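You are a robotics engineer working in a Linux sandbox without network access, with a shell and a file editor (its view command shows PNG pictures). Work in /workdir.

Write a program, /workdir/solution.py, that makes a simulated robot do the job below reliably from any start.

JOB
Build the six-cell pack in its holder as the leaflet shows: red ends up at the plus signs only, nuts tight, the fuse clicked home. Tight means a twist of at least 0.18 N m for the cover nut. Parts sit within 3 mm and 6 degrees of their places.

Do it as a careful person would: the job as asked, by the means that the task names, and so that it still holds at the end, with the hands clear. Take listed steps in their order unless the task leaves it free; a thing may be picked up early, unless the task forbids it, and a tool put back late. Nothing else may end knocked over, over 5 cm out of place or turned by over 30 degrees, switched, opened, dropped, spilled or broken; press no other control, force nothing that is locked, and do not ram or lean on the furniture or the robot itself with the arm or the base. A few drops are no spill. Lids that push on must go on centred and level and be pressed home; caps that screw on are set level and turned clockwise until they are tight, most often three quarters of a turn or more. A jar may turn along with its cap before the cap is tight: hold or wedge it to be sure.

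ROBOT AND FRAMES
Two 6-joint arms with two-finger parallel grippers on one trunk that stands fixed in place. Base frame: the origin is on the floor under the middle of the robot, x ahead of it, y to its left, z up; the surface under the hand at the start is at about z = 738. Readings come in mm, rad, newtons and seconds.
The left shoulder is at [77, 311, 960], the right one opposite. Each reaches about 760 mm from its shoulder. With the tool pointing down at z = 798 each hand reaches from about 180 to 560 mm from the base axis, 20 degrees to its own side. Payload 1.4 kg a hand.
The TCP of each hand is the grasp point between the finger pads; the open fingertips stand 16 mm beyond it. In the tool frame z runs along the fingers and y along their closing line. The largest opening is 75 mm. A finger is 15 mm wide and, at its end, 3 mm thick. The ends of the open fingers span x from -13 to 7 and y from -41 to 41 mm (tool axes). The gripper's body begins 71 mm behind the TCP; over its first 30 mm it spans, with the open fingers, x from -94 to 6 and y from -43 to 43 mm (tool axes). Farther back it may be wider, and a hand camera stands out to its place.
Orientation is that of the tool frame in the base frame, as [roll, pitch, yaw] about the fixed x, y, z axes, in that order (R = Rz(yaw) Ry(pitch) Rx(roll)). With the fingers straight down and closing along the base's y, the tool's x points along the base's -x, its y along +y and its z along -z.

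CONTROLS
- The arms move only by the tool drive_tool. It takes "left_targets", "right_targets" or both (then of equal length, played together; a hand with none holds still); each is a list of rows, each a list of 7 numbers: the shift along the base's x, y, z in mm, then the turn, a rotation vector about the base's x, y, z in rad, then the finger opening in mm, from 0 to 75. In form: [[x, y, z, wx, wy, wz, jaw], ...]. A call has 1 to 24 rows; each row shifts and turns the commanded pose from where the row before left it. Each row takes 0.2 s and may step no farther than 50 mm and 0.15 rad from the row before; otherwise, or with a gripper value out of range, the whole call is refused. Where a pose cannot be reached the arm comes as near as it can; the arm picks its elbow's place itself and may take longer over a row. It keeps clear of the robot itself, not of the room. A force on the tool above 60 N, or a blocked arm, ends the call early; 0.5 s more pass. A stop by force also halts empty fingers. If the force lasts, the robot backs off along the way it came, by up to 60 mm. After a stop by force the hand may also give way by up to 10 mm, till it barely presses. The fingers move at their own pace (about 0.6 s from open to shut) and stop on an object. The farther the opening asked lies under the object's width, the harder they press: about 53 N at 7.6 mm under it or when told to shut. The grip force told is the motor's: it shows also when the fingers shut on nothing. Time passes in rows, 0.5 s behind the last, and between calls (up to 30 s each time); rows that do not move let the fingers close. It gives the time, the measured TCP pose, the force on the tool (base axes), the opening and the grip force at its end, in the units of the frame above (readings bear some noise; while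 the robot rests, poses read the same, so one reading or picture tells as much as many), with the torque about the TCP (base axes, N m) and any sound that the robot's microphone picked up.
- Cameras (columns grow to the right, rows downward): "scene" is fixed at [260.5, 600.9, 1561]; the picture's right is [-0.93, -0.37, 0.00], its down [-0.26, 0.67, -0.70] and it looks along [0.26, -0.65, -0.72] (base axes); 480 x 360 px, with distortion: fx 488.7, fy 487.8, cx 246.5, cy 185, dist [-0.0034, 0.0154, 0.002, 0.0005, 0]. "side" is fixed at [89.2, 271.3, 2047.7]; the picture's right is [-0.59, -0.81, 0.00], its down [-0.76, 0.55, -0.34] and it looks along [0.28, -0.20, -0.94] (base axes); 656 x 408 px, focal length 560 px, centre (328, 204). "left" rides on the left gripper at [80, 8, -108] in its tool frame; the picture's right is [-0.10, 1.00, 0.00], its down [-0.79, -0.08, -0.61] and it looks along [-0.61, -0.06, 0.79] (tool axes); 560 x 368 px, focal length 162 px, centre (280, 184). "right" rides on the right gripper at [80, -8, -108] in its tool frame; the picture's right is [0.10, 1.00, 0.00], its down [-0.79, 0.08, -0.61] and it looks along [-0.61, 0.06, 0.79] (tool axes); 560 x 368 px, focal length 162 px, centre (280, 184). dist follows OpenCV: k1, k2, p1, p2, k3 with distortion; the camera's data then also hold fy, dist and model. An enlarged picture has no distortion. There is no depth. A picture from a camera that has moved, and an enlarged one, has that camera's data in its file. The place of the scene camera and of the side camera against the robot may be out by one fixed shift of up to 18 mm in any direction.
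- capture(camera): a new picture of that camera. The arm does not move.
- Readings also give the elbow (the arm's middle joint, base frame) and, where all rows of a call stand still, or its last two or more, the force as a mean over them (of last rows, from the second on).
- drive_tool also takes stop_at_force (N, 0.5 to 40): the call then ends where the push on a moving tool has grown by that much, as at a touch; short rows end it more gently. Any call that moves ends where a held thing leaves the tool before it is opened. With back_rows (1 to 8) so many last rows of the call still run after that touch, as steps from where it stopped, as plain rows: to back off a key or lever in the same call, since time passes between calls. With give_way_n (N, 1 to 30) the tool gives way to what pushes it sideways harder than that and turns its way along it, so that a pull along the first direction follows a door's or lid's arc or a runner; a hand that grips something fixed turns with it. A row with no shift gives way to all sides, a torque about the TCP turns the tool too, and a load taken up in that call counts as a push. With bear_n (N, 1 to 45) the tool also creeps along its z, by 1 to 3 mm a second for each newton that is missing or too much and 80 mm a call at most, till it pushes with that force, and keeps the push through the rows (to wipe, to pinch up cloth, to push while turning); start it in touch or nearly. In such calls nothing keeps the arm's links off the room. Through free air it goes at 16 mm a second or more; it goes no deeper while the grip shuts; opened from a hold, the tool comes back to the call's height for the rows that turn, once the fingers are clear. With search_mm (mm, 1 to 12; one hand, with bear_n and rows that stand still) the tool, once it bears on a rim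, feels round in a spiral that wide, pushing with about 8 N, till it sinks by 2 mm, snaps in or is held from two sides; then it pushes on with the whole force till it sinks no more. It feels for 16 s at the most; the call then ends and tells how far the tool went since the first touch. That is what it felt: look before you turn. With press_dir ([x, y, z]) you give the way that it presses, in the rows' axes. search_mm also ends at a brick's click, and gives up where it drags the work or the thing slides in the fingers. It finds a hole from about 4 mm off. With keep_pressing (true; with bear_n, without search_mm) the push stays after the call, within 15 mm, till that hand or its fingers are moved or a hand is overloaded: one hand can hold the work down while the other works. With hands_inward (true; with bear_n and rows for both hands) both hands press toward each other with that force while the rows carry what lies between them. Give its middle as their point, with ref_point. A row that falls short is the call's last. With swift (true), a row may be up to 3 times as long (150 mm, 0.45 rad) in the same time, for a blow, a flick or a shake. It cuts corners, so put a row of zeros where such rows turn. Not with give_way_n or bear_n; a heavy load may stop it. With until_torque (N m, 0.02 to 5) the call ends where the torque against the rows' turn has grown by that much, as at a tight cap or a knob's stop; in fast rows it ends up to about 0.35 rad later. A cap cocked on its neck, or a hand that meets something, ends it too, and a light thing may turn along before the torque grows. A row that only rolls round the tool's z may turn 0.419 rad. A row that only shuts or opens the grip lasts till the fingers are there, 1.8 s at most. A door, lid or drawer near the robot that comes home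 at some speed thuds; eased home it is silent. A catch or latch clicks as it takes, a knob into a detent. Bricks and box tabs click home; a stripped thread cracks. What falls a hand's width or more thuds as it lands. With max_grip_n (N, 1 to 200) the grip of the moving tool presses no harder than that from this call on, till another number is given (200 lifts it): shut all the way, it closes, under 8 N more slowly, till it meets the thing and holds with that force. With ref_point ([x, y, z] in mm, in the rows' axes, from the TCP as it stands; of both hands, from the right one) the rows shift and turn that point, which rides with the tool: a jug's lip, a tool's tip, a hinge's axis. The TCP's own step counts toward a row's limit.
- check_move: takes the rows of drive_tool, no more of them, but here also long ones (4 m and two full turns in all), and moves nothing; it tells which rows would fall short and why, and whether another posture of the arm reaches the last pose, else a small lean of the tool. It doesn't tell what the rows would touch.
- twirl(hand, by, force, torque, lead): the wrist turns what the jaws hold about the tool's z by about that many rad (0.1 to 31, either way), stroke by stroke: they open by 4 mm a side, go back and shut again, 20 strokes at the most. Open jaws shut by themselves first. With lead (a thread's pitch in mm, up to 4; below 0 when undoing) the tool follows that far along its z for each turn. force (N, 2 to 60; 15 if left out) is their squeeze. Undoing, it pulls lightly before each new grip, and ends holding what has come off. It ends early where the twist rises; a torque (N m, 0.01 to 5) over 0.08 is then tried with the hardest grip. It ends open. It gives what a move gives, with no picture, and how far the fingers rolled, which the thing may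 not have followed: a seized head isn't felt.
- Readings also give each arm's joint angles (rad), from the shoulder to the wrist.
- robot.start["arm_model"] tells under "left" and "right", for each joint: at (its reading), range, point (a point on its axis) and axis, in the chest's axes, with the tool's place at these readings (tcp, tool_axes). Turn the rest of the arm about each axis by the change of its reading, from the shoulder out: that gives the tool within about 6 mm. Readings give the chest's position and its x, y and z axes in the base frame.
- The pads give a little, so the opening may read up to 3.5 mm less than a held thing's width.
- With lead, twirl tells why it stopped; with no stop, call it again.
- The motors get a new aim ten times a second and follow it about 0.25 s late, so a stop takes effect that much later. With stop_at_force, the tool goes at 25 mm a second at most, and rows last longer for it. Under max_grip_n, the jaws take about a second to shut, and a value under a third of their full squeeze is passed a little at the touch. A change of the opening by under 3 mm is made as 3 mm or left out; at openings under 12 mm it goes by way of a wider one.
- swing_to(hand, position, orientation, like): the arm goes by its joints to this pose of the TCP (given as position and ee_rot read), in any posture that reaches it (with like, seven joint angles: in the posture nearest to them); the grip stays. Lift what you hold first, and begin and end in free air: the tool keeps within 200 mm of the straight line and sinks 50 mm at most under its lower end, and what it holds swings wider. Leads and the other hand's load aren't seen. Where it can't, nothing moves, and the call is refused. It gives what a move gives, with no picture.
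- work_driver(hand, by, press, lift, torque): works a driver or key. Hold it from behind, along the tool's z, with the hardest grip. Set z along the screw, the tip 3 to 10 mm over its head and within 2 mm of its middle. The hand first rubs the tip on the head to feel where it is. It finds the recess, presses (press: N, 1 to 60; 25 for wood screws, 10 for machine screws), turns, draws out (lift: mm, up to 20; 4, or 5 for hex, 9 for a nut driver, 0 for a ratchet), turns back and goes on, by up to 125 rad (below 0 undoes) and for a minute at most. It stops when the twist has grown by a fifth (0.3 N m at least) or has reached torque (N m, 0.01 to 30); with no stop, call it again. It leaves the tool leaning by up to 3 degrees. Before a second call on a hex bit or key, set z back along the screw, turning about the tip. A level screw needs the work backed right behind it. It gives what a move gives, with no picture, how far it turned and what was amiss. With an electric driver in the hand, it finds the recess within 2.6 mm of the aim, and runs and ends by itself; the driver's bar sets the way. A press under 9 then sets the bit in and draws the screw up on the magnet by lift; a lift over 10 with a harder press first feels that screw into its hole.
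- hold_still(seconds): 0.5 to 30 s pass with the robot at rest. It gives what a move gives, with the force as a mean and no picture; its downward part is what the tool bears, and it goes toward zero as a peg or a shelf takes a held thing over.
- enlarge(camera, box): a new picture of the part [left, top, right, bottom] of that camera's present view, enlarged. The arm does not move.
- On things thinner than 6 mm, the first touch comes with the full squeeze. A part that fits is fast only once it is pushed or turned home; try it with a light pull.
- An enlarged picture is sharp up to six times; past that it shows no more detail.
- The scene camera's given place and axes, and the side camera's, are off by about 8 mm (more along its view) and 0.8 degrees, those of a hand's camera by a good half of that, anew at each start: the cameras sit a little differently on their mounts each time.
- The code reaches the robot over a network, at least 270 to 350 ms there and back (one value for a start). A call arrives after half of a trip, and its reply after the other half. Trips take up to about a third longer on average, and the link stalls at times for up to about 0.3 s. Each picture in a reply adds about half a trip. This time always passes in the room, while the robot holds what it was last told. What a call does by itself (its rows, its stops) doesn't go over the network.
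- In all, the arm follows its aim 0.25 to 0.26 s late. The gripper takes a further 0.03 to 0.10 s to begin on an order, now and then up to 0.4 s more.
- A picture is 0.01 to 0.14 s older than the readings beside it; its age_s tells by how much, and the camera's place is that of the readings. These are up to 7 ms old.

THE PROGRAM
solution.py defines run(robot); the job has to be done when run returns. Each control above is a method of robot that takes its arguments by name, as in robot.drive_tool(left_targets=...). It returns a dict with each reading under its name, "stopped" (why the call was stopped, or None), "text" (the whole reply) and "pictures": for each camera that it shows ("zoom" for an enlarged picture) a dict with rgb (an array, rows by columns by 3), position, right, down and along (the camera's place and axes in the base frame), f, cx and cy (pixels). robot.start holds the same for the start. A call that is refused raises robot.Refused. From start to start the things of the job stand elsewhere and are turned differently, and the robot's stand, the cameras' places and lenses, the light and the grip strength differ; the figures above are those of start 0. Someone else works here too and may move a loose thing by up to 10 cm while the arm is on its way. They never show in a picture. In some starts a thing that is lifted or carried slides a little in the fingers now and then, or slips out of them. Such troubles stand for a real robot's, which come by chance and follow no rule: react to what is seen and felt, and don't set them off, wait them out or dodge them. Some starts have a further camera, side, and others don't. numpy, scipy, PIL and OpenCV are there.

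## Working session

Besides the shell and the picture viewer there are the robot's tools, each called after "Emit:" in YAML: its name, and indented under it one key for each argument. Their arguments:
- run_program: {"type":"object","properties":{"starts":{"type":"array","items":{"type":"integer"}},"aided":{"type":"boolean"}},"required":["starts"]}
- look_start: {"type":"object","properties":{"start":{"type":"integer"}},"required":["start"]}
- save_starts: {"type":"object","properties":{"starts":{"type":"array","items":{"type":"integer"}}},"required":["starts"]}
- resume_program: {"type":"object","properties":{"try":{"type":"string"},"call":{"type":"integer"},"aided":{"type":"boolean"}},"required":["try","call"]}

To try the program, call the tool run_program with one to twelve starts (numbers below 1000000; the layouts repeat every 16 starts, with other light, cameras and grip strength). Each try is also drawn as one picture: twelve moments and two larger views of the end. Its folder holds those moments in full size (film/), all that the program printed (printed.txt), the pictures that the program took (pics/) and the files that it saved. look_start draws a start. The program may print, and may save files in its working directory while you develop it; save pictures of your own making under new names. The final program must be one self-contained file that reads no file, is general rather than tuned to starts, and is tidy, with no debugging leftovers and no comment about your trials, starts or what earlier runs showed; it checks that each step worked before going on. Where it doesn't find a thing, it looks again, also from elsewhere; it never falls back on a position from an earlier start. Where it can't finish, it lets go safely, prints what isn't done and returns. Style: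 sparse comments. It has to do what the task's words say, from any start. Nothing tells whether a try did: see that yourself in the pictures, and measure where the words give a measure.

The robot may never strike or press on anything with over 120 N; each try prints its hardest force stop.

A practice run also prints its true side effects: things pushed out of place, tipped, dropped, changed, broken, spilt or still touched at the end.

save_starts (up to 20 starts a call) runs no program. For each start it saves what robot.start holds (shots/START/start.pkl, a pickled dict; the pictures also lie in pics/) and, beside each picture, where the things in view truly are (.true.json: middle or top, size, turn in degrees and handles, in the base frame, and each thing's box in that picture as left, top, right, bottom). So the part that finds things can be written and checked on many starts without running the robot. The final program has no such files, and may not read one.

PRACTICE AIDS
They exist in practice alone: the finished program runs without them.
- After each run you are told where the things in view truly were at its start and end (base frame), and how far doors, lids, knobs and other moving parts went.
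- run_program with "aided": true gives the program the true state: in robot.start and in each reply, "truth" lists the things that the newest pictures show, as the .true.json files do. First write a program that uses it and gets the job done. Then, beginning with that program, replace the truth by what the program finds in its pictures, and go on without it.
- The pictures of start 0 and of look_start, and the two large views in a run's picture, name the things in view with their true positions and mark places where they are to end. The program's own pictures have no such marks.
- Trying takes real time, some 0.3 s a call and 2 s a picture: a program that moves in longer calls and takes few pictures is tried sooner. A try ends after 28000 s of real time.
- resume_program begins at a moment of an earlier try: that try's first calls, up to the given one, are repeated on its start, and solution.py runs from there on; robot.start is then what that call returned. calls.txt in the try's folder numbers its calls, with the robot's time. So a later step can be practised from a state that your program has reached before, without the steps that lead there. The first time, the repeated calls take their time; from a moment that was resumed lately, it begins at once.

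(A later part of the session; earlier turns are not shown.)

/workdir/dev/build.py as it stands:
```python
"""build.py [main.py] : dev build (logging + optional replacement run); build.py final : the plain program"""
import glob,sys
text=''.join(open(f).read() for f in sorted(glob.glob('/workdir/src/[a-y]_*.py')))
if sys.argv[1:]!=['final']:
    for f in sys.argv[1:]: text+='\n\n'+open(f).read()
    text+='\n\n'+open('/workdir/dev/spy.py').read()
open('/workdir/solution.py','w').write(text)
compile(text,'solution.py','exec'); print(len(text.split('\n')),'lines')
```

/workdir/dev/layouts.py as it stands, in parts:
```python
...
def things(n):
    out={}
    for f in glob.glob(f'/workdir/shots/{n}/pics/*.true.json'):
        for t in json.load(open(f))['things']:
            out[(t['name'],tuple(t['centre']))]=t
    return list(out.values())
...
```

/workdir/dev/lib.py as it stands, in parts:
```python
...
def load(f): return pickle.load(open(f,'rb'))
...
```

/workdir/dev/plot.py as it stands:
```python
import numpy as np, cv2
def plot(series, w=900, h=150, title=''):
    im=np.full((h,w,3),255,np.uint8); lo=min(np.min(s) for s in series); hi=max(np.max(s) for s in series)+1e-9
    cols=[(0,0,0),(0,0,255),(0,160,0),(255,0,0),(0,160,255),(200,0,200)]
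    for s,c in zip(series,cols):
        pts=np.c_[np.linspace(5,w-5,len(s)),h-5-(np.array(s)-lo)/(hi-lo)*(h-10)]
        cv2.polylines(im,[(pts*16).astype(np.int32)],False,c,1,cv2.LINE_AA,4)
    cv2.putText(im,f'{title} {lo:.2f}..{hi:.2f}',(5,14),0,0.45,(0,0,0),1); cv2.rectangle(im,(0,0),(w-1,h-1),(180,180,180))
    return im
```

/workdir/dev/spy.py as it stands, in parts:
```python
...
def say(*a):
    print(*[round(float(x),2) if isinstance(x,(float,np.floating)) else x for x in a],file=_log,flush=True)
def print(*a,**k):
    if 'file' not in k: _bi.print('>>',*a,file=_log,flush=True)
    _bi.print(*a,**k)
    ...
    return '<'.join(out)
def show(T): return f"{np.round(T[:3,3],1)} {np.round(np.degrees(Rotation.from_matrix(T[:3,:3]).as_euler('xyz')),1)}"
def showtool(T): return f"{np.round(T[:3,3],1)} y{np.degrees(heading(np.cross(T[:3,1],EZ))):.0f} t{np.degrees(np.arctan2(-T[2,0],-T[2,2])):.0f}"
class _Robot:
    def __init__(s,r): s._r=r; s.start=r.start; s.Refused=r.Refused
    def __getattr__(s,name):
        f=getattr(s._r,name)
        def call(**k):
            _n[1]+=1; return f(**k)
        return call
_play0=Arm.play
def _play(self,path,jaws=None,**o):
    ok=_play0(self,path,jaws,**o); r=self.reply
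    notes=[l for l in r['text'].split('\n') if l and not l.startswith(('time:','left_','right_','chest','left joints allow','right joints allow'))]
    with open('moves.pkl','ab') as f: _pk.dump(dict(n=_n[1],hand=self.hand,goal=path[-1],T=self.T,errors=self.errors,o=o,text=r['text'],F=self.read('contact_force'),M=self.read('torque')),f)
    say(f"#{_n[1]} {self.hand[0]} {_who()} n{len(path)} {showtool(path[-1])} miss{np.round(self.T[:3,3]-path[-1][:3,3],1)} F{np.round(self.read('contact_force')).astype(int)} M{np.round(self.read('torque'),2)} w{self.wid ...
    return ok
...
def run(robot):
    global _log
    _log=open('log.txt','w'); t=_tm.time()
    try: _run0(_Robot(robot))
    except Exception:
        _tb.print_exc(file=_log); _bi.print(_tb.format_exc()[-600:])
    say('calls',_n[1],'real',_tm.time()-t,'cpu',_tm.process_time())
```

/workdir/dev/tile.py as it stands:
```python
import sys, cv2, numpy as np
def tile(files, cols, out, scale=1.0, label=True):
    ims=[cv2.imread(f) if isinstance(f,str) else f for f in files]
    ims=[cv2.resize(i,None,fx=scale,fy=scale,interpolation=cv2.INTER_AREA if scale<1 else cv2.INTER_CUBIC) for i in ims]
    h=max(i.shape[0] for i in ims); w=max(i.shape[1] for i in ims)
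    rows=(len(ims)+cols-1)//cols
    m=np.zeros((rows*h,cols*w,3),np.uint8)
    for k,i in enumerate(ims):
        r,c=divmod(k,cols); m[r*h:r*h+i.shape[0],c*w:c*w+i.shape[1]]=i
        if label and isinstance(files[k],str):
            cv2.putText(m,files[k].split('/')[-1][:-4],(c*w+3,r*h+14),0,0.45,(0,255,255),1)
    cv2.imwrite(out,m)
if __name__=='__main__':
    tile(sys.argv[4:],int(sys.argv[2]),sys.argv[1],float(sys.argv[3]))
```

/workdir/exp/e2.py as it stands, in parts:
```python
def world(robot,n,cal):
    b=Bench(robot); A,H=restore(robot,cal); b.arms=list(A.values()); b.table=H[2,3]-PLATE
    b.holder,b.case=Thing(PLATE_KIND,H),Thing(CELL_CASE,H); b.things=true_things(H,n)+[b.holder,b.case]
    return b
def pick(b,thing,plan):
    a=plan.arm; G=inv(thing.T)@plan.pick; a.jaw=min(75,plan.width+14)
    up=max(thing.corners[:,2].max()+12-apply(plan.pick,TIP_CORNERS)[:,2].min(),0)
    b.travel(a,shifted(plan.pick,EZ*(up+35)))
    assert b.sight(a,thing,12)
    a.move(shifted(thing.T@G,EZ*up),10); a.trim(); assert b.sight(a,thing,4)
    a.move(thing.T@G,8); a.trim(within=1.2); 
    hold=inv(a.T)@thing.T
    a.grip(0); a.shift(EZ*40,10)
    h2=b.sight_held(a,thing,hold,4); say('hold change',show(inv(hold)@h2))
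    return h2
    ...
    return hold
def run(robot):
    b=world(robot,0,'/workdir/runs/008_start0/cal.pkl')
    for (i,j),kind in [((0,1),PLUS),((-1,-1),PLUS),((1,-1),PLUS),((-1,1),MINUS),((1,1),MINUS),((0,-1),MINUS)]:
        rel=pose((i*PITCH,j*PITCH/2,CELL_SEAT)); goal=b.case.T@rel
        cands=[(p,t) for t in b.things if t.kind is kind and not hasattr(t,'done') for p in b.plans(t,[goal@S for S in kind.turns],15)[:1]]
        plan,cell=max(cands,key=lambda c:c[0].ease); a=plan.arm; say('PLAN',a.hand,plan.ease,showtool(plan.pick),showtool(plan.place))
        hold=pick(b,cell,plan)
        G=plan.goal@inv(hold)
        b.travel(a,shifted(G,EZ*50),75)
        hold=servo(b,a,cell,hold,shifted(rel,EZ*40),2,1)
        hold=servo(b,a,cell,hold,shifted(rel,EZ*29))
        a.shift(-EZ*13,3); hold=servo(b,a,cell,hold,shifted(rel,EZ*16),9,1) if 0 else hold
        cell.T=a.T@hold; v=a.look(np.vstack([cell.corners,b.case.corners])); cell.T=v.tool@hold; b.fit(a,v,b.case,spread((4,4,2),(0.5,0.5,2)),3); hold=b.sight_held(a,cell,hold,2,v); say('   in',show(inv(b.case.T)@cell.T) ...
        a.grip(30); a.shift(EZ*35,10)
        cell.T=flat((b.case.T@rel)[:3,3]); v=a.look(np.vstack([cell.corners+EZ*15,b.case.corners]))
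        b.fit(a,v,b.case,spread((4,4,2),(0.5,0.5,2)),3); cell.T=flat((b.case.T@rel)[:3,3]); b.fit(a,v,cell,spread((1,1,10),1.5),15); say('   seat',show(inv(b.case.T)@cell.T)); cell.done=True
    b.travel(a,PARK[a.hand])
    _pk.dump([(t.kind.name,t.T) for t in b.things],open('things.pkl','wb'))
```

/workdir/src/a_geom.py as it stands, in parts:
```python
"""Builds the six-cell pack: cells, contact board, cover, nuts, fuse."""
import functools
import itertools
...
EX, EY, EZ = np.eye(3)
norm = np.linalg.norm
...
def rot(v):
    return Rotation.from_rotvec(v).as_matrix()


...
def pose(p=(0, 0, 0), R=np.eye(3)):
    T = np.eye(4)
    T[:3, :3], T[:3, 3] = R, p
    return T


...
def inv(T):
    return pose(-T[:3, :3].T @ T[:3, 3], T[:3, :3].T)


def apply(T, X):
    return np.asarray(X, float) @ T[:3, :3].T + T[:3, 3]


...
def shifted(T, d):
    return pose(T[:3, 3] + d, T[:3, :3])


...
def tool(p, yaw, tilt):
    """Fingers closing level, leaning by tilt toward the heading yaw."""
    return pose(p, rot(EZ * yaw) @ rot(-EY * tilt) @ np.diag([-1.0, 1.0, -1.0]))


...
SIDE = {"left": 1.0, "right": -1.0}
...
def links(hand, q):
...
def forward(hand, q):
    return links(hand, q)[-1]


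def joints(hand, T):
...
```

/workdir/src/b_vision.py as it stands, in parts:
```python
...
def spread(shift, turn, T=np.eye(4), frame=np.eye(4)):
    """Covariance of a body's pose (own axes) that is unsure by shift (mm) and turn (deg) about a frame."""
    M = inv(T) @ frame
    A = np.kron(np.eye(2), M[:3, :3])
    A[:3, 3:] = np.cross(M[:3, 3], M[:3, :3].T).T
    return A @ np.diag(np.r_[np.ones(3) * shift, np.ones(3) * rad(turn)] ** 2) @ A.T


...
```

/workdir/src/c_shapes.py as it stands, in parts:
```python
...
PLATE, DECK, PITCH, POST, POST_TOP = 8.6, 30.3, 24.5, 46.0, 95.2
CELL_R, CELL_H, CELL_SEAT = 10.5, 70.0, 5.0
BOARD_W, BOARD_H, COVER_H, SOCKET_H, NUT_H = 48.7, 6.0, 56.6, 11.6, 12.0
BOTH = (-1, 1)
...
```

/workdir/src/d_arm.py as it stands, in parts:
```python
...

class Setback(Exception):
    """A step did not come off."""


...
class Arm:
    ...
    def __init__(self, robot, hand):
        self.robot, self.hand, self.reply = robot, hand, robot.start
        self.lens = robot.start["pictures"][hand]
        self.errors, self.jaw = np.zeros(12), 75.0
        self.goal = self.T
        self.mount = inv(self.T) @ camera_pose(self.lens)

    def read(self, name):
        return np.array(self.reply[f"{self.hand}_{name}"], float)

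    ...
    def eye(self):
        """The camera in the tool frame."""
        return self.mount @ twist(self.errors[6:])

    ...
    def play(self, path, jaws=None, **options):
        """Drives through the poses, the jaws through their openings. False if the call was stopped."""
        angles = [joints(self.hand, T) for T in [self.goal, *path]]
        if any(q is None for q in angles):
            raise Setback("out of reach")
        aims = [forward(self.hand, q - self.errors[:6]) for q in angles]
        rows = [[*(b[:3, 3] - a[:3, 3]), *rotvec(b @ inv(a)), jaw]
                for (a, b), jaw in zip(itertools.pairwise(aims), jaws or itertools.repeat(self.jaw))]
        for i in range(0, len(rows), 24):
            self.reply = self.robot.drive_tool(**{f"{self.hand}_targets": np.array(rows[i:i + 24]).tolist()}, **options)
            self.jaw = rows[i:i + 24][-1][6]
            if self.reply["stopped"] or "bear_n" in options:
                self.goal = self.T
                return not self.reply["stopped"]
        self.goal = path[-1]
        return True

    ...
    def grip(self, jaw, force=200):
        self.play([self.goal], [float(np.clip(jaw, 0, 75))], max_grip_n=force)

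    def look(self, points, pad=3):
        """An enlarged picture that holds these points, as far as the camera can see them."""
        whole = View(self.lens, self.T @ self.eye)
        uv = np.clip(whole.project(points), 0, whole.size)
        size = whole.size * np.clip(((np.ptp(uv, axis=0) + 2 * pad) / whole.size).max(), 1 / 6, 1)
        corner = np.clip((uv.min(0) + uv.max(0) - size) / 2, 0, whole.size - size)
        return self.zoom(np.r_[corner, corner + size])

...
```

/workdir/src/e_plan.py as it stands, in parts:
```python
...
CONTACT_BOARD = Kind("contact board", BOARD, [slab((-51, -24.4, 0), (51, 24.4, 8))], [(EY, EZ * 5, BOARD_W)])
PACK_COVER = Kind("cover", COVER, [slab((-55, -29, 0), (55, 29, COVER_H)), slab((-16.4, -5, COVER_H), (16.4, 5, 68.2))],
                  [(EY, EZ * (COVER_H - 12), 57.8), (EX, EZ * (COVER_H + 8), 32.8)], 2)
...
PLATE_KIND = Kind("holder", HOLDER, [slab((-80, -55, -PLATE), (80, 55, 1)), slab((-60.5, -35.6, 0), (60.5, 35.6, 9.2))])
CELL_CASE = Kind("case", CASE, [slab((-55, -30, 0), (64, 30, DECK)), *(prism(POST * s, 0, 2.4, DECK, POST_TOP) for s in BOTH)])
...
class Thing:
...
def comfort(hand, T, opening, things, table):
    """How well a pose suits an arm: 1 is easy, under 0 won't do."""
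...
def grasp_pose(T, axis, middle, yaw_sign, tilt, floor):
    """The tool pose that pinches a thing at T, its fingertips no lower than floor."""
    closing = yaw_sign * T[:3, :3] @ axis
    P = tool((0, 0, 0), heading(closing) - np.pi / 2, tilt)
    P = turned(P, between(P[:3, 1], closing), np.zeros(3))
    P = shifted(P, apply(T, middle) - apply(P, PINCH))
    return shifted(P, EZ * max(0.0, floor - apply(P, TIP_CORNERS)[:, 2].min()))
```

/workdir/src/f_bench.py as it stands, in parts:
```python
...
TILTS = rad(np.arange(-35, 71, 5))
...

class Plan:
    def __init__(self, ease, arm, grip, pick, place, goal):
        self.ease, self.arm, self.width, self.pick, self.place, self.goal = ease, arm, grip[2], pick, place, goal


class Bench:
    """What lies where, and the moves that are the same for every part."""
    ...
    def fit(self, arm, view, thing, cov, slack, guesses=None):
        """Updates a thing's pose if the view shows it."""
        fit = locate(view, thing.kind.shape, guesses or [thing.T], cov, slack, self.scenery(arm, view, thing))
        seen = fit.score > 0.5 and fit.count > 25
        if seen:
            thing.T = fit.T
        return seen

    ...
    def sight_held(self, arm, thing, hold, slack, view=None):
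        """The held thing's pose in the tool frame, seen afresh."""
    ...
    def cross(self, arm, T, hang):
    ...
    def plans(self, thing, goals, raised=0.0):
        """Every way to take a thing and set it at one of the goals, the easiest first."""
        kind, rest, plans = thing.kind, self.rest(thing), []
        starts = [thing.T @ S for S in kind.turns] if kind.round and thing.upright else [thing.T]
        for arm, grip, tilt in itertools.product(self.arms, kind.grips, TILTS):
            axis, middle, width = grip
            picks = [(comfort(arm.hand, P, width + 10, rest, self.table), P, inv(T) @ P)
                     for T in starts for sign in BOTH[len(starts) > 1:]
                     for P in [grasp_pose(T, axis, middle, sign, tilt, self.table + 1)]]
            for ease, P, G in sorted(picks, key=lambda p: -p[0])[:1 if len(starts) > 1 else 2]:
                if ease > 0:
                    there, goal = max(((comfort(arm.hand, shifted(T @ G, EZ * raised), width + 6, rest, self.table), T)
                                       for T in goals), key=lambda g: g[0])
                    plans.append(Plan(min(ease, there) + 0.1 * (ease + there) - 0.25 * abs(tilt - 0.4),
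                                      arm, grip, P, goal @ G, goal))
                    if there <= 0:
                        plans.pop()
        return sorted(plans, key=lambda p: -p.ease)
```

View /workdir/out/a.png

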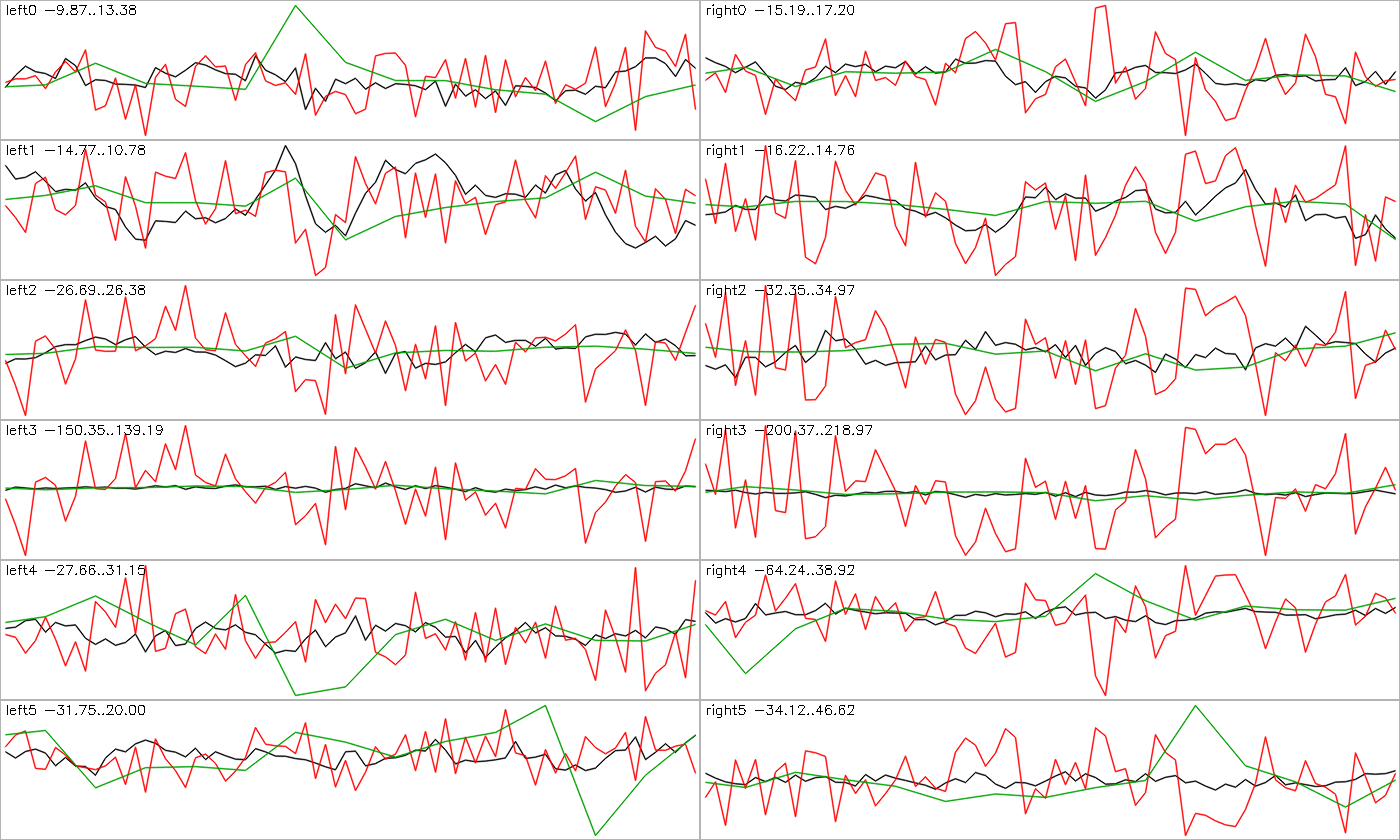

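```bash
cd /workdir; python - <<'E'
s=open('src/f_bench.py').read()
s=s.replace('''class Plan:
    def __init__(self, ease, arm, grip, pick, place, goal):
        self.ease, self.arm, self.width, self.pick, self.place, self.goal = ease, arm, grip[2], pick, place, goal
''','''Plan = collections.namedtuple("Plan", "ease arm width start goal grasp")
''')
old=s[s.index("            picks = [(comfort"):s.index("        return sorted(plans")]
new='''            picks = [(comfort(arm.hand, P, width + 10, rest, self.table), T, inv(T) @ P)
                     for T in starts for sign in BOTH[len(starts) > 1:]
                     for P in [grasp_pose(T, axis, middle, sign, tilt, self.table + 1)]]
            for here, start, G in sorted(picks, key=lambda p: -p[0])[:1 if len(starts) > 1 else 2]:
                if here <= 0:
                    continue
                there, goal = max(((comfort(arm.hand, shifted(T @ G, EZ * raised), width + 6, rest, self.table), T)
                                   for T in goals), key=lambda g: g[0])
                if there > 0:
                    ease = min(here, there) + 0.1 * (here + there) - 0.25 * abs(tilt - 0.4)
                    plans.append(Plan(ease, arm, width, start, goal, G))
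'''
s=s.replace(old,new)
open('src/f_bench.py','w').write(s)
s=open('src/a_geom.py').read(); s=s.replace('import functools','import collections\nimport functools'); open('src/a_geom.py','w').write(s)
s=open('src/c_shapes.py').read(); s=s.replace('10.5, 70.0, 5.0','10.5, 70.0, 4.0'); open('src/c_shapes.py','w').write(s)
s=open('exp/e2.py').read()
s=s.replace("a=plan.arm; G=inv(thing.T)@plan.pick;","a=plan.arm; G=plan.grasp; thing.T=plan.start;").replace("apply(plan.pick,TIP","apply(thing.T@G,TIP").replace("shifted(plan.pick,","shifted(thing.T@G,").replace("showtool(plan.pick),showtool(plan.place)","showtool(plan.start@plan.grasp),showtool(plan.goal@plan.grasp)")
i=s.index('def run(')
open('exp/common.py','a').write(s[:i]); open('exp/e2.py','w').write(s[i:])
s=open('dev/spy.py').read()
s=s.replace("            _n[1]+=1; return f(**k)\n","""            _n[1]+=1; r=f(**k)
            if name=='drive_tool':
                with open('rows.pkl','ab') as o: _pk.dump((_n[1],k,{a:b for a,b in r.items() if a not in('pictures','truth')}),o)
            return r
""")
s=s.replace("\n    with open('moves.pkl','ab') as f: _pk.dump(dict(n=_n[1],hand=self.hand,goal=path[-1],T=self.T,errors=self.errors,o=o,text=r['text'],F=self.read('contact_force'),M=self.read('torque')),f)","")
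s=s.replace("_log=open('log.txt','w');","_log=open('log.txt','w'); _pk.dump({a:b for a,b in robot.start.items() if a!='pictures'},open('start.pkl','wb'));")
open('dev/spy.py','w').write(s)
E
python dev/build.py exp/common.py exp/e2.py
```

```text
973 lines
```

Emit:
run_program:
  starts: [0]
  aided: true

```text
start 0: the program ran to its end; ended at 280 s after 191 calls; force stops 0; side effects: none; picture: runs/010_start0/film.png
truly, at the start (base frame, mm): round cell middle [355.0, 91.0, 773.0], turned 73.0 degrees; round cell middle [462.0, 180.0, 779.0], turned 180.0 degrees; round cell middle [426.0, 180.0, 779.0], turned 180.0 degrees; round cell middle [534.0, 179.0, 779.0], turned 180.0 degrees; round cell middle [637.0, 9.0, 773.0], turned -22.0 degrees; round cell middle [570.0, 179.0, 779.0], turned 180.0 degrees; contact board middle [298.0, -80.0, 742.0], turned 0.0 degrees; pack cover middle [569.0, -236.0, 772.0], turned 86.0 degrees; cover nut middle [429.0, -84.0, 744.0], turned 43.0 degrees; cover nut middle [461.0, -161.0, 744.0], turned 156.0 degrees; plug-in fuse middle [398.0, -25.0, 743.0], turned -121.0 degrees; cell case middle [530.0, -80.0, 795.0], turned -97.0 degrees; fuse block middle [466.0, 58.0, 747.0], turned -97.0 degrees; cell block middle [480.0, 179.0, 751.0], turned 0.0 degrees
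truly, at the end (base frame, mm): round cell middle [542.0, -77.0, 786.0], turned 38.0 degrees; round cell middle [539.0, -101.0, 786.0], turned 170.0 degrees; round cell middle [521.0, -50.0, 786.0], turned 162.0 degrees; round cell middle [545.0, -52.0, 786.0], turned 143.0 degrees; round cell middle [515.0, -99.0, 786.0], turned -21.0 degrees; round cell middle [518.0, -74.0, 786.0], turned 174.0 degrees; contact board middle [298.0, -80.0, 742.0], turned 0.0 degrees; pack cover middle [569.0, -236.0, 772.0], turned 86.0 degrees; cover nut middle [429.0, -84.0, 744.0], turned 43.0 degrees; cover nut middle [461.0, -161.0, 744.0], turned 156.0 degrees; plug-in fuse middle [398.0, -25.0, 743.0], turned -121.0 degrees; cell block middle [473.0, 179.0, 751.0], turned 0.0 degrees; fuse block middle [466.0, 58.0, 747.0], turned -97.0 degrees
```

```bash
cd /workdir; grep -E "PLAN|servo \[|  in |seat|hold ch|calls" runs/010_start0/log.txt | cut -c1-150; tail -8 runs/010_start0/log.txt | cut -c1-150; cd dev; python see.py 010 3 0.9 $(grep -E "@.*fit<run (PLUS|MINUS)" ../runs/010_start0/log.txt | sed 's/ *@\([0-9]*\).*/\1/' | tail -3) $(grep -E "@.*fit<run CASE" ../runs/010_start0/log.txt | sed 's/ *@\([0-9]*\).*/\1/' | tail -6 | sed -n '1p;3p;5p')
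```

```text
PLAN right 1.19 [347.7  88.5 805.8] y58 t25 [534.3 -76.4 818.8] y23 t25
hold change [-0.4  0.3  1.2] [-0.8  0.2 -0. ]
   servo [-3.62  0.04  7.1 ] [ 0.07  0.54 -0.  ]
   servo [-0.45 -1.32  9.66] [-0.    0.23  0.  ]
   servo [ 1.06 -0.54 -0.59] [ 0.06 -0.1  -0.  ]
   servo [ 1.05 -0.49 -0.57] [ 0.12 -0.16  0.  ]
   servo [-0.72 -1.3  -2.22] [ 0.1   0.37 -0.  ]
   servo [-0.49 -1.12 -1.14] [ 0.14  0.25 -0.  ]
   servo [ 0.89  0.06 -0.92] [-0.21 -0.24  0.  ]
   in [-1.5 13.7 25.2] [ -0.3  -1.3 120.2]
   seat [-0.7 13.2  3.7] [ 0.2 -0.8 96.8]
PLAN right 1.1 [415.9 177.  809.7] y45 t45 [511.5 -48.5 819. ] y23 t44
hold change [0.2 0.8 0.8] [-0.1 -0.2  0. ]
   servo [-2.    1.17 12.1 ] [-0.08  1.89 -0.  ]
   servo [-0.2   0.69 10.8 ] [ 0.25 -0.11  0.  ]
   servo [ 0.48 -0.34 -0.6 ] [-0.05  0.58 -0.  ]
   in [-27.   -7.6  21.9] [  0.1  -1.9 120.5]
   seat [-24.8 -11.8   3.6] [-0.  -0.1 97.2]
PLAN left 1.05 [626.5  16.7 802.4] y-37 t55 [504.3 -92.  817.5] y-37 t55
hold change [-1.4 -0.3  0.8] [-0.   1.1 -0. ]
   servo [-2.53 -3.26 10.38] [0.16 0.51 0.  ]
   servo [-3.01  0.02 10.2 ] [0.15 0.47 0.  ]
   servo [ 1.37  0.65 -0.57] [ 0.18 -0.19 -0.  ]
   servo [ 1.42  0.64 -0.56] [ 0.1  -0.19 -0.  ]
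   servo [-0.02  1.65 -1.82] [0.04 0.26 0.  ]
   servo [ 0.26  1.33 -0.94] [-0.16  0.4   0.  ]
   servo [ 0.8  -0.44 -0.37] [-0.25 -0.12 -0.  ]
   in [26.5 -9.9 27.1] [-0.  -0.6 58.8]
   seat [ 24.9 -11.7   3.5] [ 0.5  0.4 96.1]
PLAN left 0.58 [522.5 183.2 810.3] y-15 t40 [535.4 -45.  818.7] y-51 t40
hold change [-1.6 -0.8  1.4] [-1.   1.4 -0. ]
   servo [-2.22  2.8   7.49] [-0.13 -0.03  0.  ]
   servo [-2.1   2.2   8.63] [-0.55 -0.04 -0.  ]
   servo [ 1.58 -1.91  3.05] [-0.01 -1.07 -0.  ]
   servo [-0.24 -0.73 -0.94] [0.51 1.15 0.  ]
   servo [-0.62 -0.69 -4.95] [0.19 0.74 0.  ]
   servo [-2.46  0.62 -1.23] [ 0.04 -0.53 -0.  ]
   servo [ 1.81 -1.82  8.22] [-0.35 -1.39 -0.  ]
   in [-23.7  12.6  20. ] [-0.3 -0.2 45.6]
   seat [-24.3  12.    4.3] [-1.  -0.8 96.6]
PLAN right 0.54 [451.7 176.9 809. ] y45 t50 [ 530.  -103.7  815.6] y38 t50
hold change [-1.1  0.   0.2] [-0.4  1.4  0. ]
   servo [-2.2   2.52 13.65] [0.66 0.42 0.  ]
   servo [-2.52 -0.24  9.28] [ 0.2   0.59 -0.  ]
   servo [ 1.11 -0.45 -0.35] [ 0.24 -0.12 -0.  ]
   servo [ 1.5  -2.07 -1.41] [-0.07 -0.01  0.  ]
   servo [ 1.01 -1.35 -1.5 ] [-0.11  0.1  -0.  ]
   servo [-0.57 -0.27 -1.75] [-0.13  0.16 -0.  ]
   servo [-1.64  0.26 -1.88] [ 0.17  0.32 -0.  ]
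   in [22.9 13.9 27.5] [ -0.4  -1.  135.1]
   seat [24.2 12.3  3.9] [-0.5  0.3 96.7]
PLAN left 0.39 [559.2 187.4 807.7] y-45 t60 [508.2 -64.1 815.7] y-52 t60
hold change [ 0.  -0.5  0.2] [-0.1 -1.7 -0. ]
   servo [-2.9   1.47  7.59] [-0.82  0.93  0.  ]
   servo [-0.54  0.79  9.82] [-0.33  0.09 -0.  ]
   servo [1.73 0.7  0.41] [ 0.31 -0.64 -0.  ]
   servo [-0.04  1.44 -0.47] [ 0.04 -0.11  0.  ]
   servo [-1.13 -1.11 -0.92] [-0.01 -0.42 -0.  ]
   servo [-1.48 -0.04 -1.46] [-0.04 -0.02 -0.  ]
   servo [-0.01 -1.07  0.56] [-0.04 -0.35 -0.  ]
   in [  1.  -10.8  24.7] [ 0.4  0.4 44.7]
   seat [  0.  -11.9   4.2] [ 0.1 -0.2 96.4]
calls 191 real 257.12 cpu 17.85
   in [  1.  -10.8  24.7] [ 0.4  0.4 44.7]
#187 l grip<run n1 [510.1 -67.5 830.9] y-52 t57 miss[ 2.6 -2.3  6.1] F[0 0 1] M[-0.01  0.01  0.01] w29.7/0 {'max_grip_n': 200}
#188 l run<run n4 [510.1 -67.5 865.9] y-52 t57 miss[ 0.8 -1.4 -0.5] F[ 0 -1 -1] M[-0.02 -0.08 -0.03] w29.7/0 
  @189 fit<run CASE s0.91 n428 [525.5 -73.  743.9] [ -0.4  -0.1 -96.4] moved[-0.  -0.6  0.2] 0.1s
  @189 fit<run MINUS_CELL s0.88 n123 [513.7 -71.7 748.2] [0.  0.2 0. ] moved[ 0.4 -0.1  0.2] 0.1s
   seat [  0.  -11.9   4.2] [ 0.1 -0.2 96.4]
#191 l cross<travel n31 [250. 400. 950.] y10 t-0 miss[ 3.8 -2.7  3.6] F[1 0 0] M[-0.02 -0.02  0.02] w29.7/0 
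calls 191 real 257.12 cpu 17.85
```

View /workdir/out/a.png

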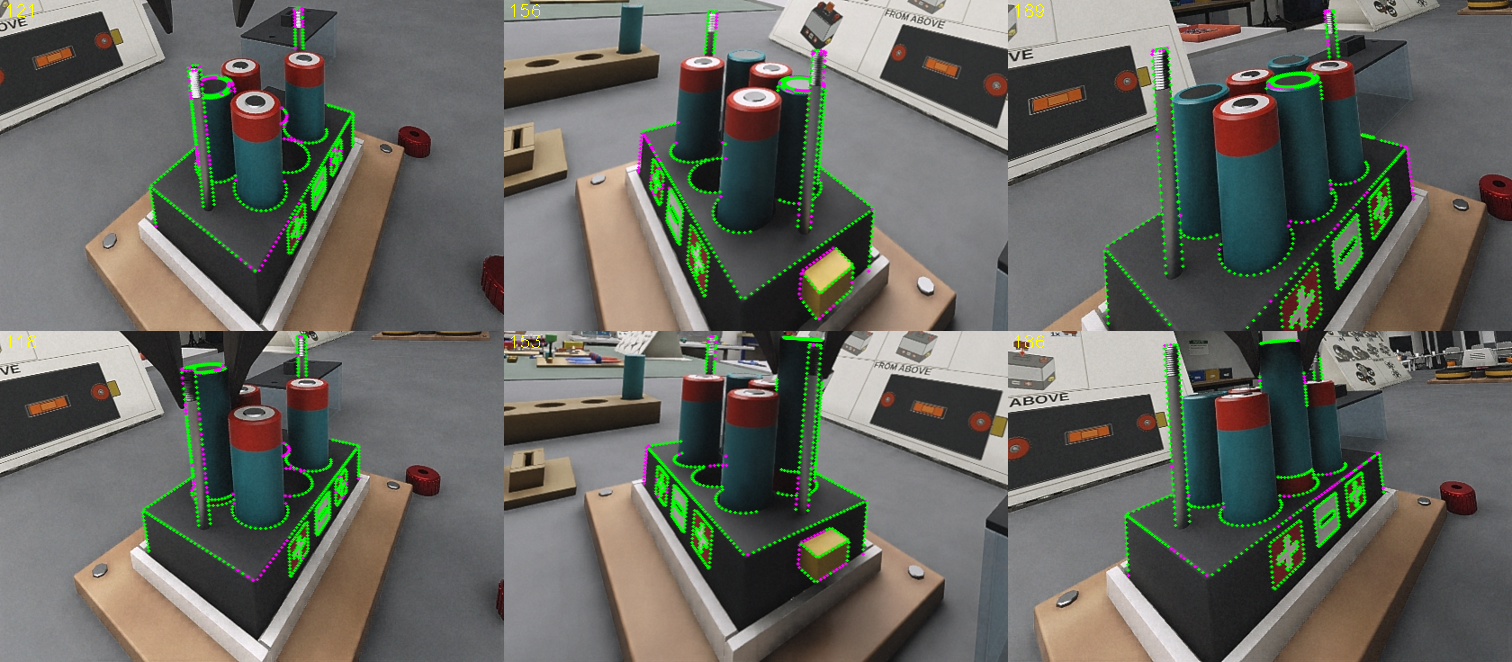

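```bash
cd /workdir; cat > dev/hyst.py <<'E'
from lib import *
from plot import plot
from scipy.optimize import least_squares
def readpose(r,h): return pose(r[h+'_position'],Rotation.from_euler('xyz',r[h+'_ee_rot']).as_matrix())
def history(R,h):
    C=readpose(load(R+'start.pkl'),h); out=[]
    with open(R+'rows.pkl','rb') as f:
        while True:
            try: n,k,r=pickle.load(f)
            except EOFError: break
            if h+'_targets' not in k: continue
            if r['stopped'] or 'bear_n' in k: break
            qs=[joints(h,C)]
            for row in k[h+'_targets']: C=pose(C[:3,3]+row[:3],rot(row[3:6])@C[:3,:3]); qs.append(joints(h,C))
            out.append((n,np.array(qs),joints(h,readpose(r,h)),r[h+'_grip_force']>10))
    return out
def grav(h,q):
    L=links(h,q); m=[0,0,1.4,1.0,0.45,0.35,0.75]
    com=[None,None,apply(L[1],(0,0,132)),apply(L[2],(122,0,55)),apply(L[3],(20,0,-50)),apply(L[4],(0,0,-10)),apply(L[5],(0,0,-80))]
    s=SIDE[h]; ax=[-s*EZ,EY,EY,EY,s*EX,s*EZ]; tau=np.zeros(6); pay=np.zeros(6)
    for j in range(6):
        for k in range(max(j+1,2),7): tau[j]+=np.cross(com[k]-L[j][:3,3],-9.81*m[k]*EZ)@(L[j][:3,:3]@ax[j])/1000
        pay[j]=np.cross(L[6][:3,3]-L[j][:3,3],-EZ)@(L[j][:3,:3]@ax[j])/1000
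    return tau,pay
def dahl(hist,j,L):
    s=0; out=[]
    for n,qs,q,_ in hist:
        for d in np.diff(qs[:,j]): s=np.sign(d)+(s-np.sign(d))*np.exp(-abs(d)/L)
        out.append(s)
    return np.array(out)
if __name__=='__main__':
  ims=[]
  for h in SIDE:
    hist=history(glob.glob(f'/workdir/runs/{sys.argv[1]}*/')[0],h); e=1000*np.array([qs[-1]-q for n,qs,q,_ in hist]); G=np.array([grav(h,q) for _,_,q,_ in hist]); held=np.array([x[3] for x in hist]); col=[]
    for j in range(6):
        best=None
        for L in (0.001,0.002,0.004,0.008,0.016,0.03,0.06,0.12):
            A=np.c_[dahl(hist,j,L),G[:,0,j],G[:,1,j]*held,np.ones(len(e))]; c=np.linalg.lstsq(A,e[:,j],rcond=None)[0]; r=e[:,j]-A@c; m=np.diff(r).std()
            if best is None or m<best[0]: best=(m,L,c,r)
        print(h,j,'L',best[1],'coef',best[2],'sd e %.1f  diff %.1f -> res %.1f diff %.1f'%(e[:,j].std(),np.diff(e[:,j]).std(),best[3].std(),best[0]))
        col.append(plot([e[:,j],e[:,j]-best[3]],700,140,f'{h}{j}'))
    ims.append(np.vstack(col))
  cv2.imwrite('/workdir/out/a.png',np.hstack(ims))
E
cd dev; python hyst.py 010
```

```text
left 0 L 0.008 coef [2.44 0.   0.   0.32] sd e 2.3  diff 2.4 -> res 1.6 diff 1.9
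left 1 L 0.008 coef [ 5.41 -0.4  -4.34  1.04] sd e 4.9  diff 5.8 -> res 2.4 diff 3.0
left 2 L 0.016 coef [ 6.71  1.52 -2.83 -9.17] sd e 6.3  diff 8.2 -> res 4.1 diff 5.3
left 3 L 0.03 coef [  5.42  -1.59 -58.02   2.57] sd e 8.0  diff 7.9 -> res 5.1 diff 6.8
left 4 L 0.004 coef [   2.68    9.35 -146.68   -0.79] sd e 4.0  diff 4.1 -> res 3.0 diff 3.7
left 5 L 0.001 coef [  1.69   0.   150.24   0.03] sd e 2.6  diff 2.6 -> res 2.1 diff 2.5
right 0 L 0.004 coef [0.81 0.   0.   0.7 ] sd e 1.6  diff 1.8 -> res 1.5 diff 1.7
right 1 L 0.008 coef [ 6.31 -0.64 -6.82  9.97] sd e 6.2  diff 5.9 -> res 3.0 diff 3.4
right 2 L 0.008 coef [ 5.16  0.8  -0.92 -9.99] sd e 6.0  diff 7.8 -> res 4.8 diff 5.0
right 3 L 0.002 coef [  3.45   3.56 -80.8   -4.37] sd e 7.0  diff 7.0 -> res 4.3 diff 5.8
right 4 L 0.001 coef [  1.35 -15.16  -5.74   0.3 ] sd e 2.5  diff 2.5 -> res 1.9 diff 2.2
right 5 L 0.12 coef [    0.65    -0.   -1177.75     0.5 ] sd e 3.1  diff 2.6 -> res 3.1 diff 2.7
```

View /workdir/out/a.png

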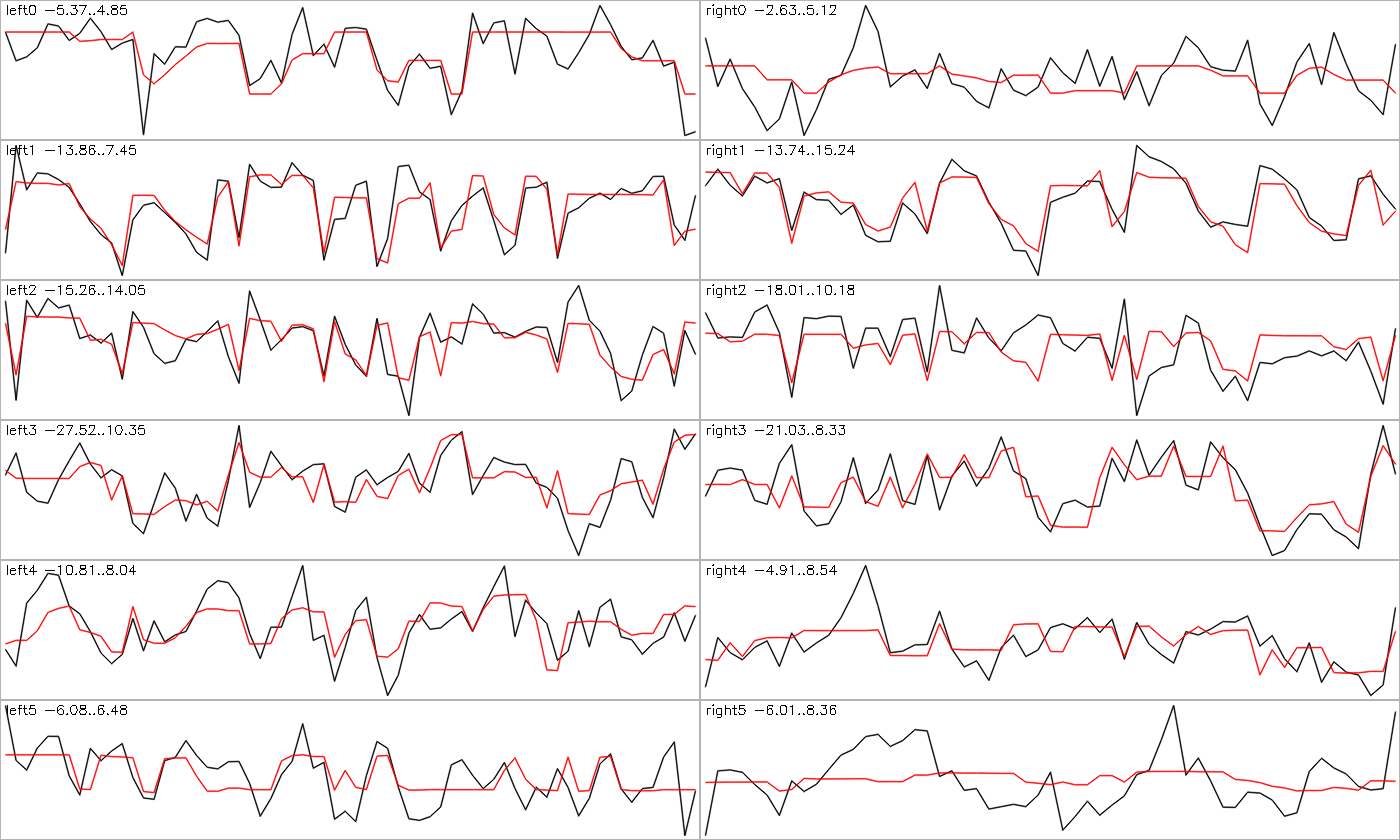

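```bash
cd /workdir/dev; cat > /tmp/a.py <<'E'
import sys; sys.path.insert(0,'/workdir/dev')
from hyst import *
def jac(hand,q):
    L=links(hand,q); s=SIDE[hand]; ax=np.array([L[j][:3,:3]@a for j,a in enumerate([-s*EZ,EY,EY,EY,s*EX,s*EZ])]); p=np.array([l[:3,3] for l in L])
    return np.vstack([np.cross(ax,p[6]-p[:6]).T/1000,ax.T])
D=np.array([1.7,6,5.5,3.5,2,1]); 
for h in SIDE:
    hist=history(glob.glob(f'/workdir/runs/010*/')[0],h); e=1000*np.array([qs[-1]-q for n,qs,q,_ in hist]); held=np.array([x[3] for x in hist])
    S=np.array([dahl(hist,j,0.008) for j in range(6)]).T
    rows=[]
    for i in range(1,len(hist)):
        if held[i]!=held[i-1] or len(hist[i][1])>7: continue
        q=hist[i][2]; J=jac(h,q); Rz=rot(EZ*SIDE[h]*q[0]); J=np.kron(np.eye(2),Rz)@J
        a=J@(e[i]-e[i-1]); b=J@(e[i]-e[i-1]-D*(S[i]-S[i-1])); mv=J@(hist[i][1][-1]-hist[i][1][0])*1000
        rows.append(np.r_[len(hist[i][1])-1,norm(mv[:3]),a[:3],b])
    rows=np.array(rows)
    for name,m in (('zero',rows[:,1]<0.1),('small',(rows[:,1]>0.1)&(rows[:,1]<3)),('mid',(rows[:,1]>3)&(rows[:,1]<12)),('big',rows[:,1]>12)):
        print(h,name,m.sum(),'raw',np.sqrt((rows[m,2:5]**2).mean(0)),'model',np.sqrt((rows[m,5:]**2).mean(0)))
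    print(np.corrcoef(rows[:,5:].T).round(1))
E
python /tmp/a.py
```

```text
left zero 0 raw [nan nan nan] model [nan nan nan nan nan nan]
left small 17 raw [0.79 0.56 1.58] model [0.85 0.6  1.17 2.41 3.85 2.56]
left mid 16 raw [1.23 1.45 2.58] model [1.1  1.32 1.68 3.02 4.52 2.52]
left big 17 raw [2.25 0.76 5.28] model [1.33 0.7  2.26 2.37 7.23 2.8 ]
[[ 1.  -0.   0.8  0.  -0.8 -0.1]
 [-0.   1.  -0.1  0.1 -0.   0.5]
 [ 0.8 -0.1  1.   0.  -0.8 -0.2]
 [ 0.   0.1  0.   1.  -0.   0.3]
 [-0.8 -0.  -0.8 -0.   1.  -0.1]
 [-0.1  0.5 -0.2  0.3 -0.1  1. ]]
right zero 0 raw [nan nan nan] model [nan nan nan nan nan nan]
right small 15 raw [0.84 0.75 2.16] model [0.58 0.68 0.91 2.04 3.54 1.85]
right mid 10 raw [0.86 0.79 1.89] model [0.68 0.73 0.87 1.9  2.94 1.88]
right big 17 raw [1.74 0.88 4.05] model [1.37 0.87 2.28 2.54 6.97 3.13]
[[ 1.  -0.1  0.8 -0.  -0.9 -0. ]
 [-0.1  1.  -0.   0.1 -0.1  0.5]
 [ 0.8 -0.   1.   0.  -0.8  0.1]
 [-0.   0.1  0.   1.   0.  -0.2]
 [-0.9 -0.1 -0.8  0.   1.  -0.1]
 [-0.   0.5  0.1 -0.2 -0.1  1. ]]/tmp/a.py:18: RuntimeWarning: Mean of empty slice.
  print(h,name,m.sum(),'raw',np.sqrt((rows[m,2:5]**2).mean(0)),'model',np.sqrt((rows[m,5:]**2).mean(0)))
numpy/_core/_methods.py:136: RuntimeWarning: invalid value encountered in divide
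  ret = um.true_divide(
```

```bash
cd /workdir; python - <<'E'
s=open('src/d_arm.py').read()
s=s.replace('''        self.errors, self.jaw = np.zeros(12), 75.0
''','''        self.errors, self.jaw, self.drag = np.zeros(12), 75.0, np.zeros(6)
''')
s=s.replace('''        aims = [forward(self.hand, q - self.errors[:6]) for q in angles]
''','''        drags = [self.drag]
        for step in np.diff(angles, axis=0):
            drags.append(np.clip(drags[-1] + 2 * step, -FRICTION, FRICTION))
        aims = [forward(self.hand, q - self.errors[:6] + drag) for q, drag in zip(angles, drags)]
''')
s=s.replace('''            self.jaw = rows[i:i + 24][-1][6]
''','''            self.jaw, self.drag = rows[i:i + 24][-1][6], drags[i:i + 25][-1]
''')
s=s.replace('''class Setback(Exception):''','''FRICTION = np.array([2.0, 5.0, 5.0, 3.0, 2.0, 1.0]) / 1000


class Setback(Exception):''')
open('src/d_arm.py','w').write(s)
s=open('exp/common.py').read()
s=s.replace('''def world(robot,n,cal):
    b=Bench(robot)''','''KINDS={k.name:k for k in list(globals().values()) if isinstance(k,Kind)}
def keep(b): _pk.dump([(t.kind.name,t.T) for t in b.things],open('things.pkl','wb'))
def resume(robot,n,cal,things):
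    robot.start=dict(robot.start,pictures=_pk.load(open(f'/workdir/shots/{n}/start.pkl','rb'))['pictures'])
    b=world(robot,n,cal); b.things=[Thing(KINDS[k],T) for k,T in _pk.load(open(things,'rb'))]
    b.holder,b.case=one(b,PLATE_KIND),one(b,CELL_CASE)
    for a in b.arms: a.jaw=a.width if a.read('grip_force')<5 else 0
    return b
def one(b,kind): return [t for t in b.things if t.kind is kind][0]
def state(b,a,thing,hold,tag='',slack=2):
    thing.T=a.T@hold; v=a.look(np.vstack([thing.corners,b.case.corners])); thing.T=v.tool@hold
    b.fit(a,v,b.case,spread((4,4,2),(0.5,0.5,2)),3); hold=b.sight_held(a,thing,hold,slack,v); say('   STATE',tag,show(inv(b.case.T)@thing.T),'hold',show(hold)); return hold
def world(robot,n,cal):
    b=Bench(robot)''')
open('exp/common.py','w').write(s)
E
cat > /tmp/a.py <<'E'
import sys; sys.path.insert(0,'/workdir/dev')
from lib import *
import pickle as _pk
exec(open('/workdir/exp/common.py').read()); src=open('/workdir/dev/spy.py').read(); exec(src[src.index('def show('):src.index('class _Robot')])
class R: start=load('/workdir/shots/0/start.pkl')
b=resume(R,0,'/workdir/runs/008_start0/cal.pkl','/workdir/runs/010_start0/things.pkl')
for kind,z in ((CONTACT_BOARD,74.4),(PACK_COVER,DECK)):
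    t=one(b,kind); t0=time.time(); goals=[b.case.T@pose((0,0,z))@S for S in kind.turns]; ps=b.plans(t,goals); print(kind.name,len(ps),time.time()-t0)
    for p in ps[:8]: print(p.arm.hand,round(p.ease,2),p.width,showtool(p.start@p.grasp),showtool(p.goal@p.grasp))
for h in SIDE:
  for sign in BOTH:
    print(h,sign,np.array([comfort(h,grasp_pose(b.case.T@pose((0,0,74.4)),EY,EZ*5,sign,t,0),55,b.things,b.table) for t in TILTS]).round(1))
E
python /tmp/a.py
```

```text
contact board 0 0.0389561653137207
cover 20 0.08442163467407227
right 1.15 32.8 [ 560.4 -232.9  805.4] y-4 t30 [520.7 -72.2 845.4] y-6 t30
right 1.12 32.8 [ 559.8 -232.9  804.9] y-4 t35 [520.1 -72.1 844.9] y-6 t35
right 1.1 32.8 [ 561.  -233.   805.9] y-4 t25 [521.3 -72.3 845.9] y-6 t25
right 1.1 32.8 [ 559.3 -232.9  804.4] y-4 t40 [519.6 -72.1 844.4] y-6 t40
right 1.07 32.8 [ 558.9 -232.8  803.8] y-4 t45 [519.1 -72.  843.8] y-6 t45
right 1.05 32.8 [ 558.5 -232.8  803.1] y-4 t50 [518.7 -72.  843.2] y-6 t50
right 1.02 32.8 [ 558.1 -232.8  802.5] y-4 t55 [518.4 -72.  842.5] y-6 t55
right 1.0 32.8 [ 557.8 -232.8  801.8] y-4 t60 [518.1 -71.9 841.8] y-6 t60
left -1 [-1. -1. -1. -1. -1. -1. -1. -1. -1. -1. -1. -1. -1. -1. -1. -1. -1. -1. -1. -1. -1. -1.]
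left 1 [-1.  -1.  -1.  -1.  -1.  -1.  -1.  -1.  -1.  -1.  -1.  -1.  -1.  -1.  -1.  -1.  -1.  -1.   0.   0.3  0.5  0.5]
right -1 [-1.  -1.  -1.  -1.  -1.  -1.  -1.  -1.  -1.  -1.  -1.  -0.1  0.5  0.5  0.6  0.6  0.6  0.5  0.  -0.2 -0.2 -0.2]
right 1 [-0.1 -0.1 -1.  -1.  -1.  -1.  -1.  -1.  -1.  -1.  -1.  -1.  -1.  -1.  -1.  -1.  -1.  -1.  -1.  -1.  -1.  -1. ]
```

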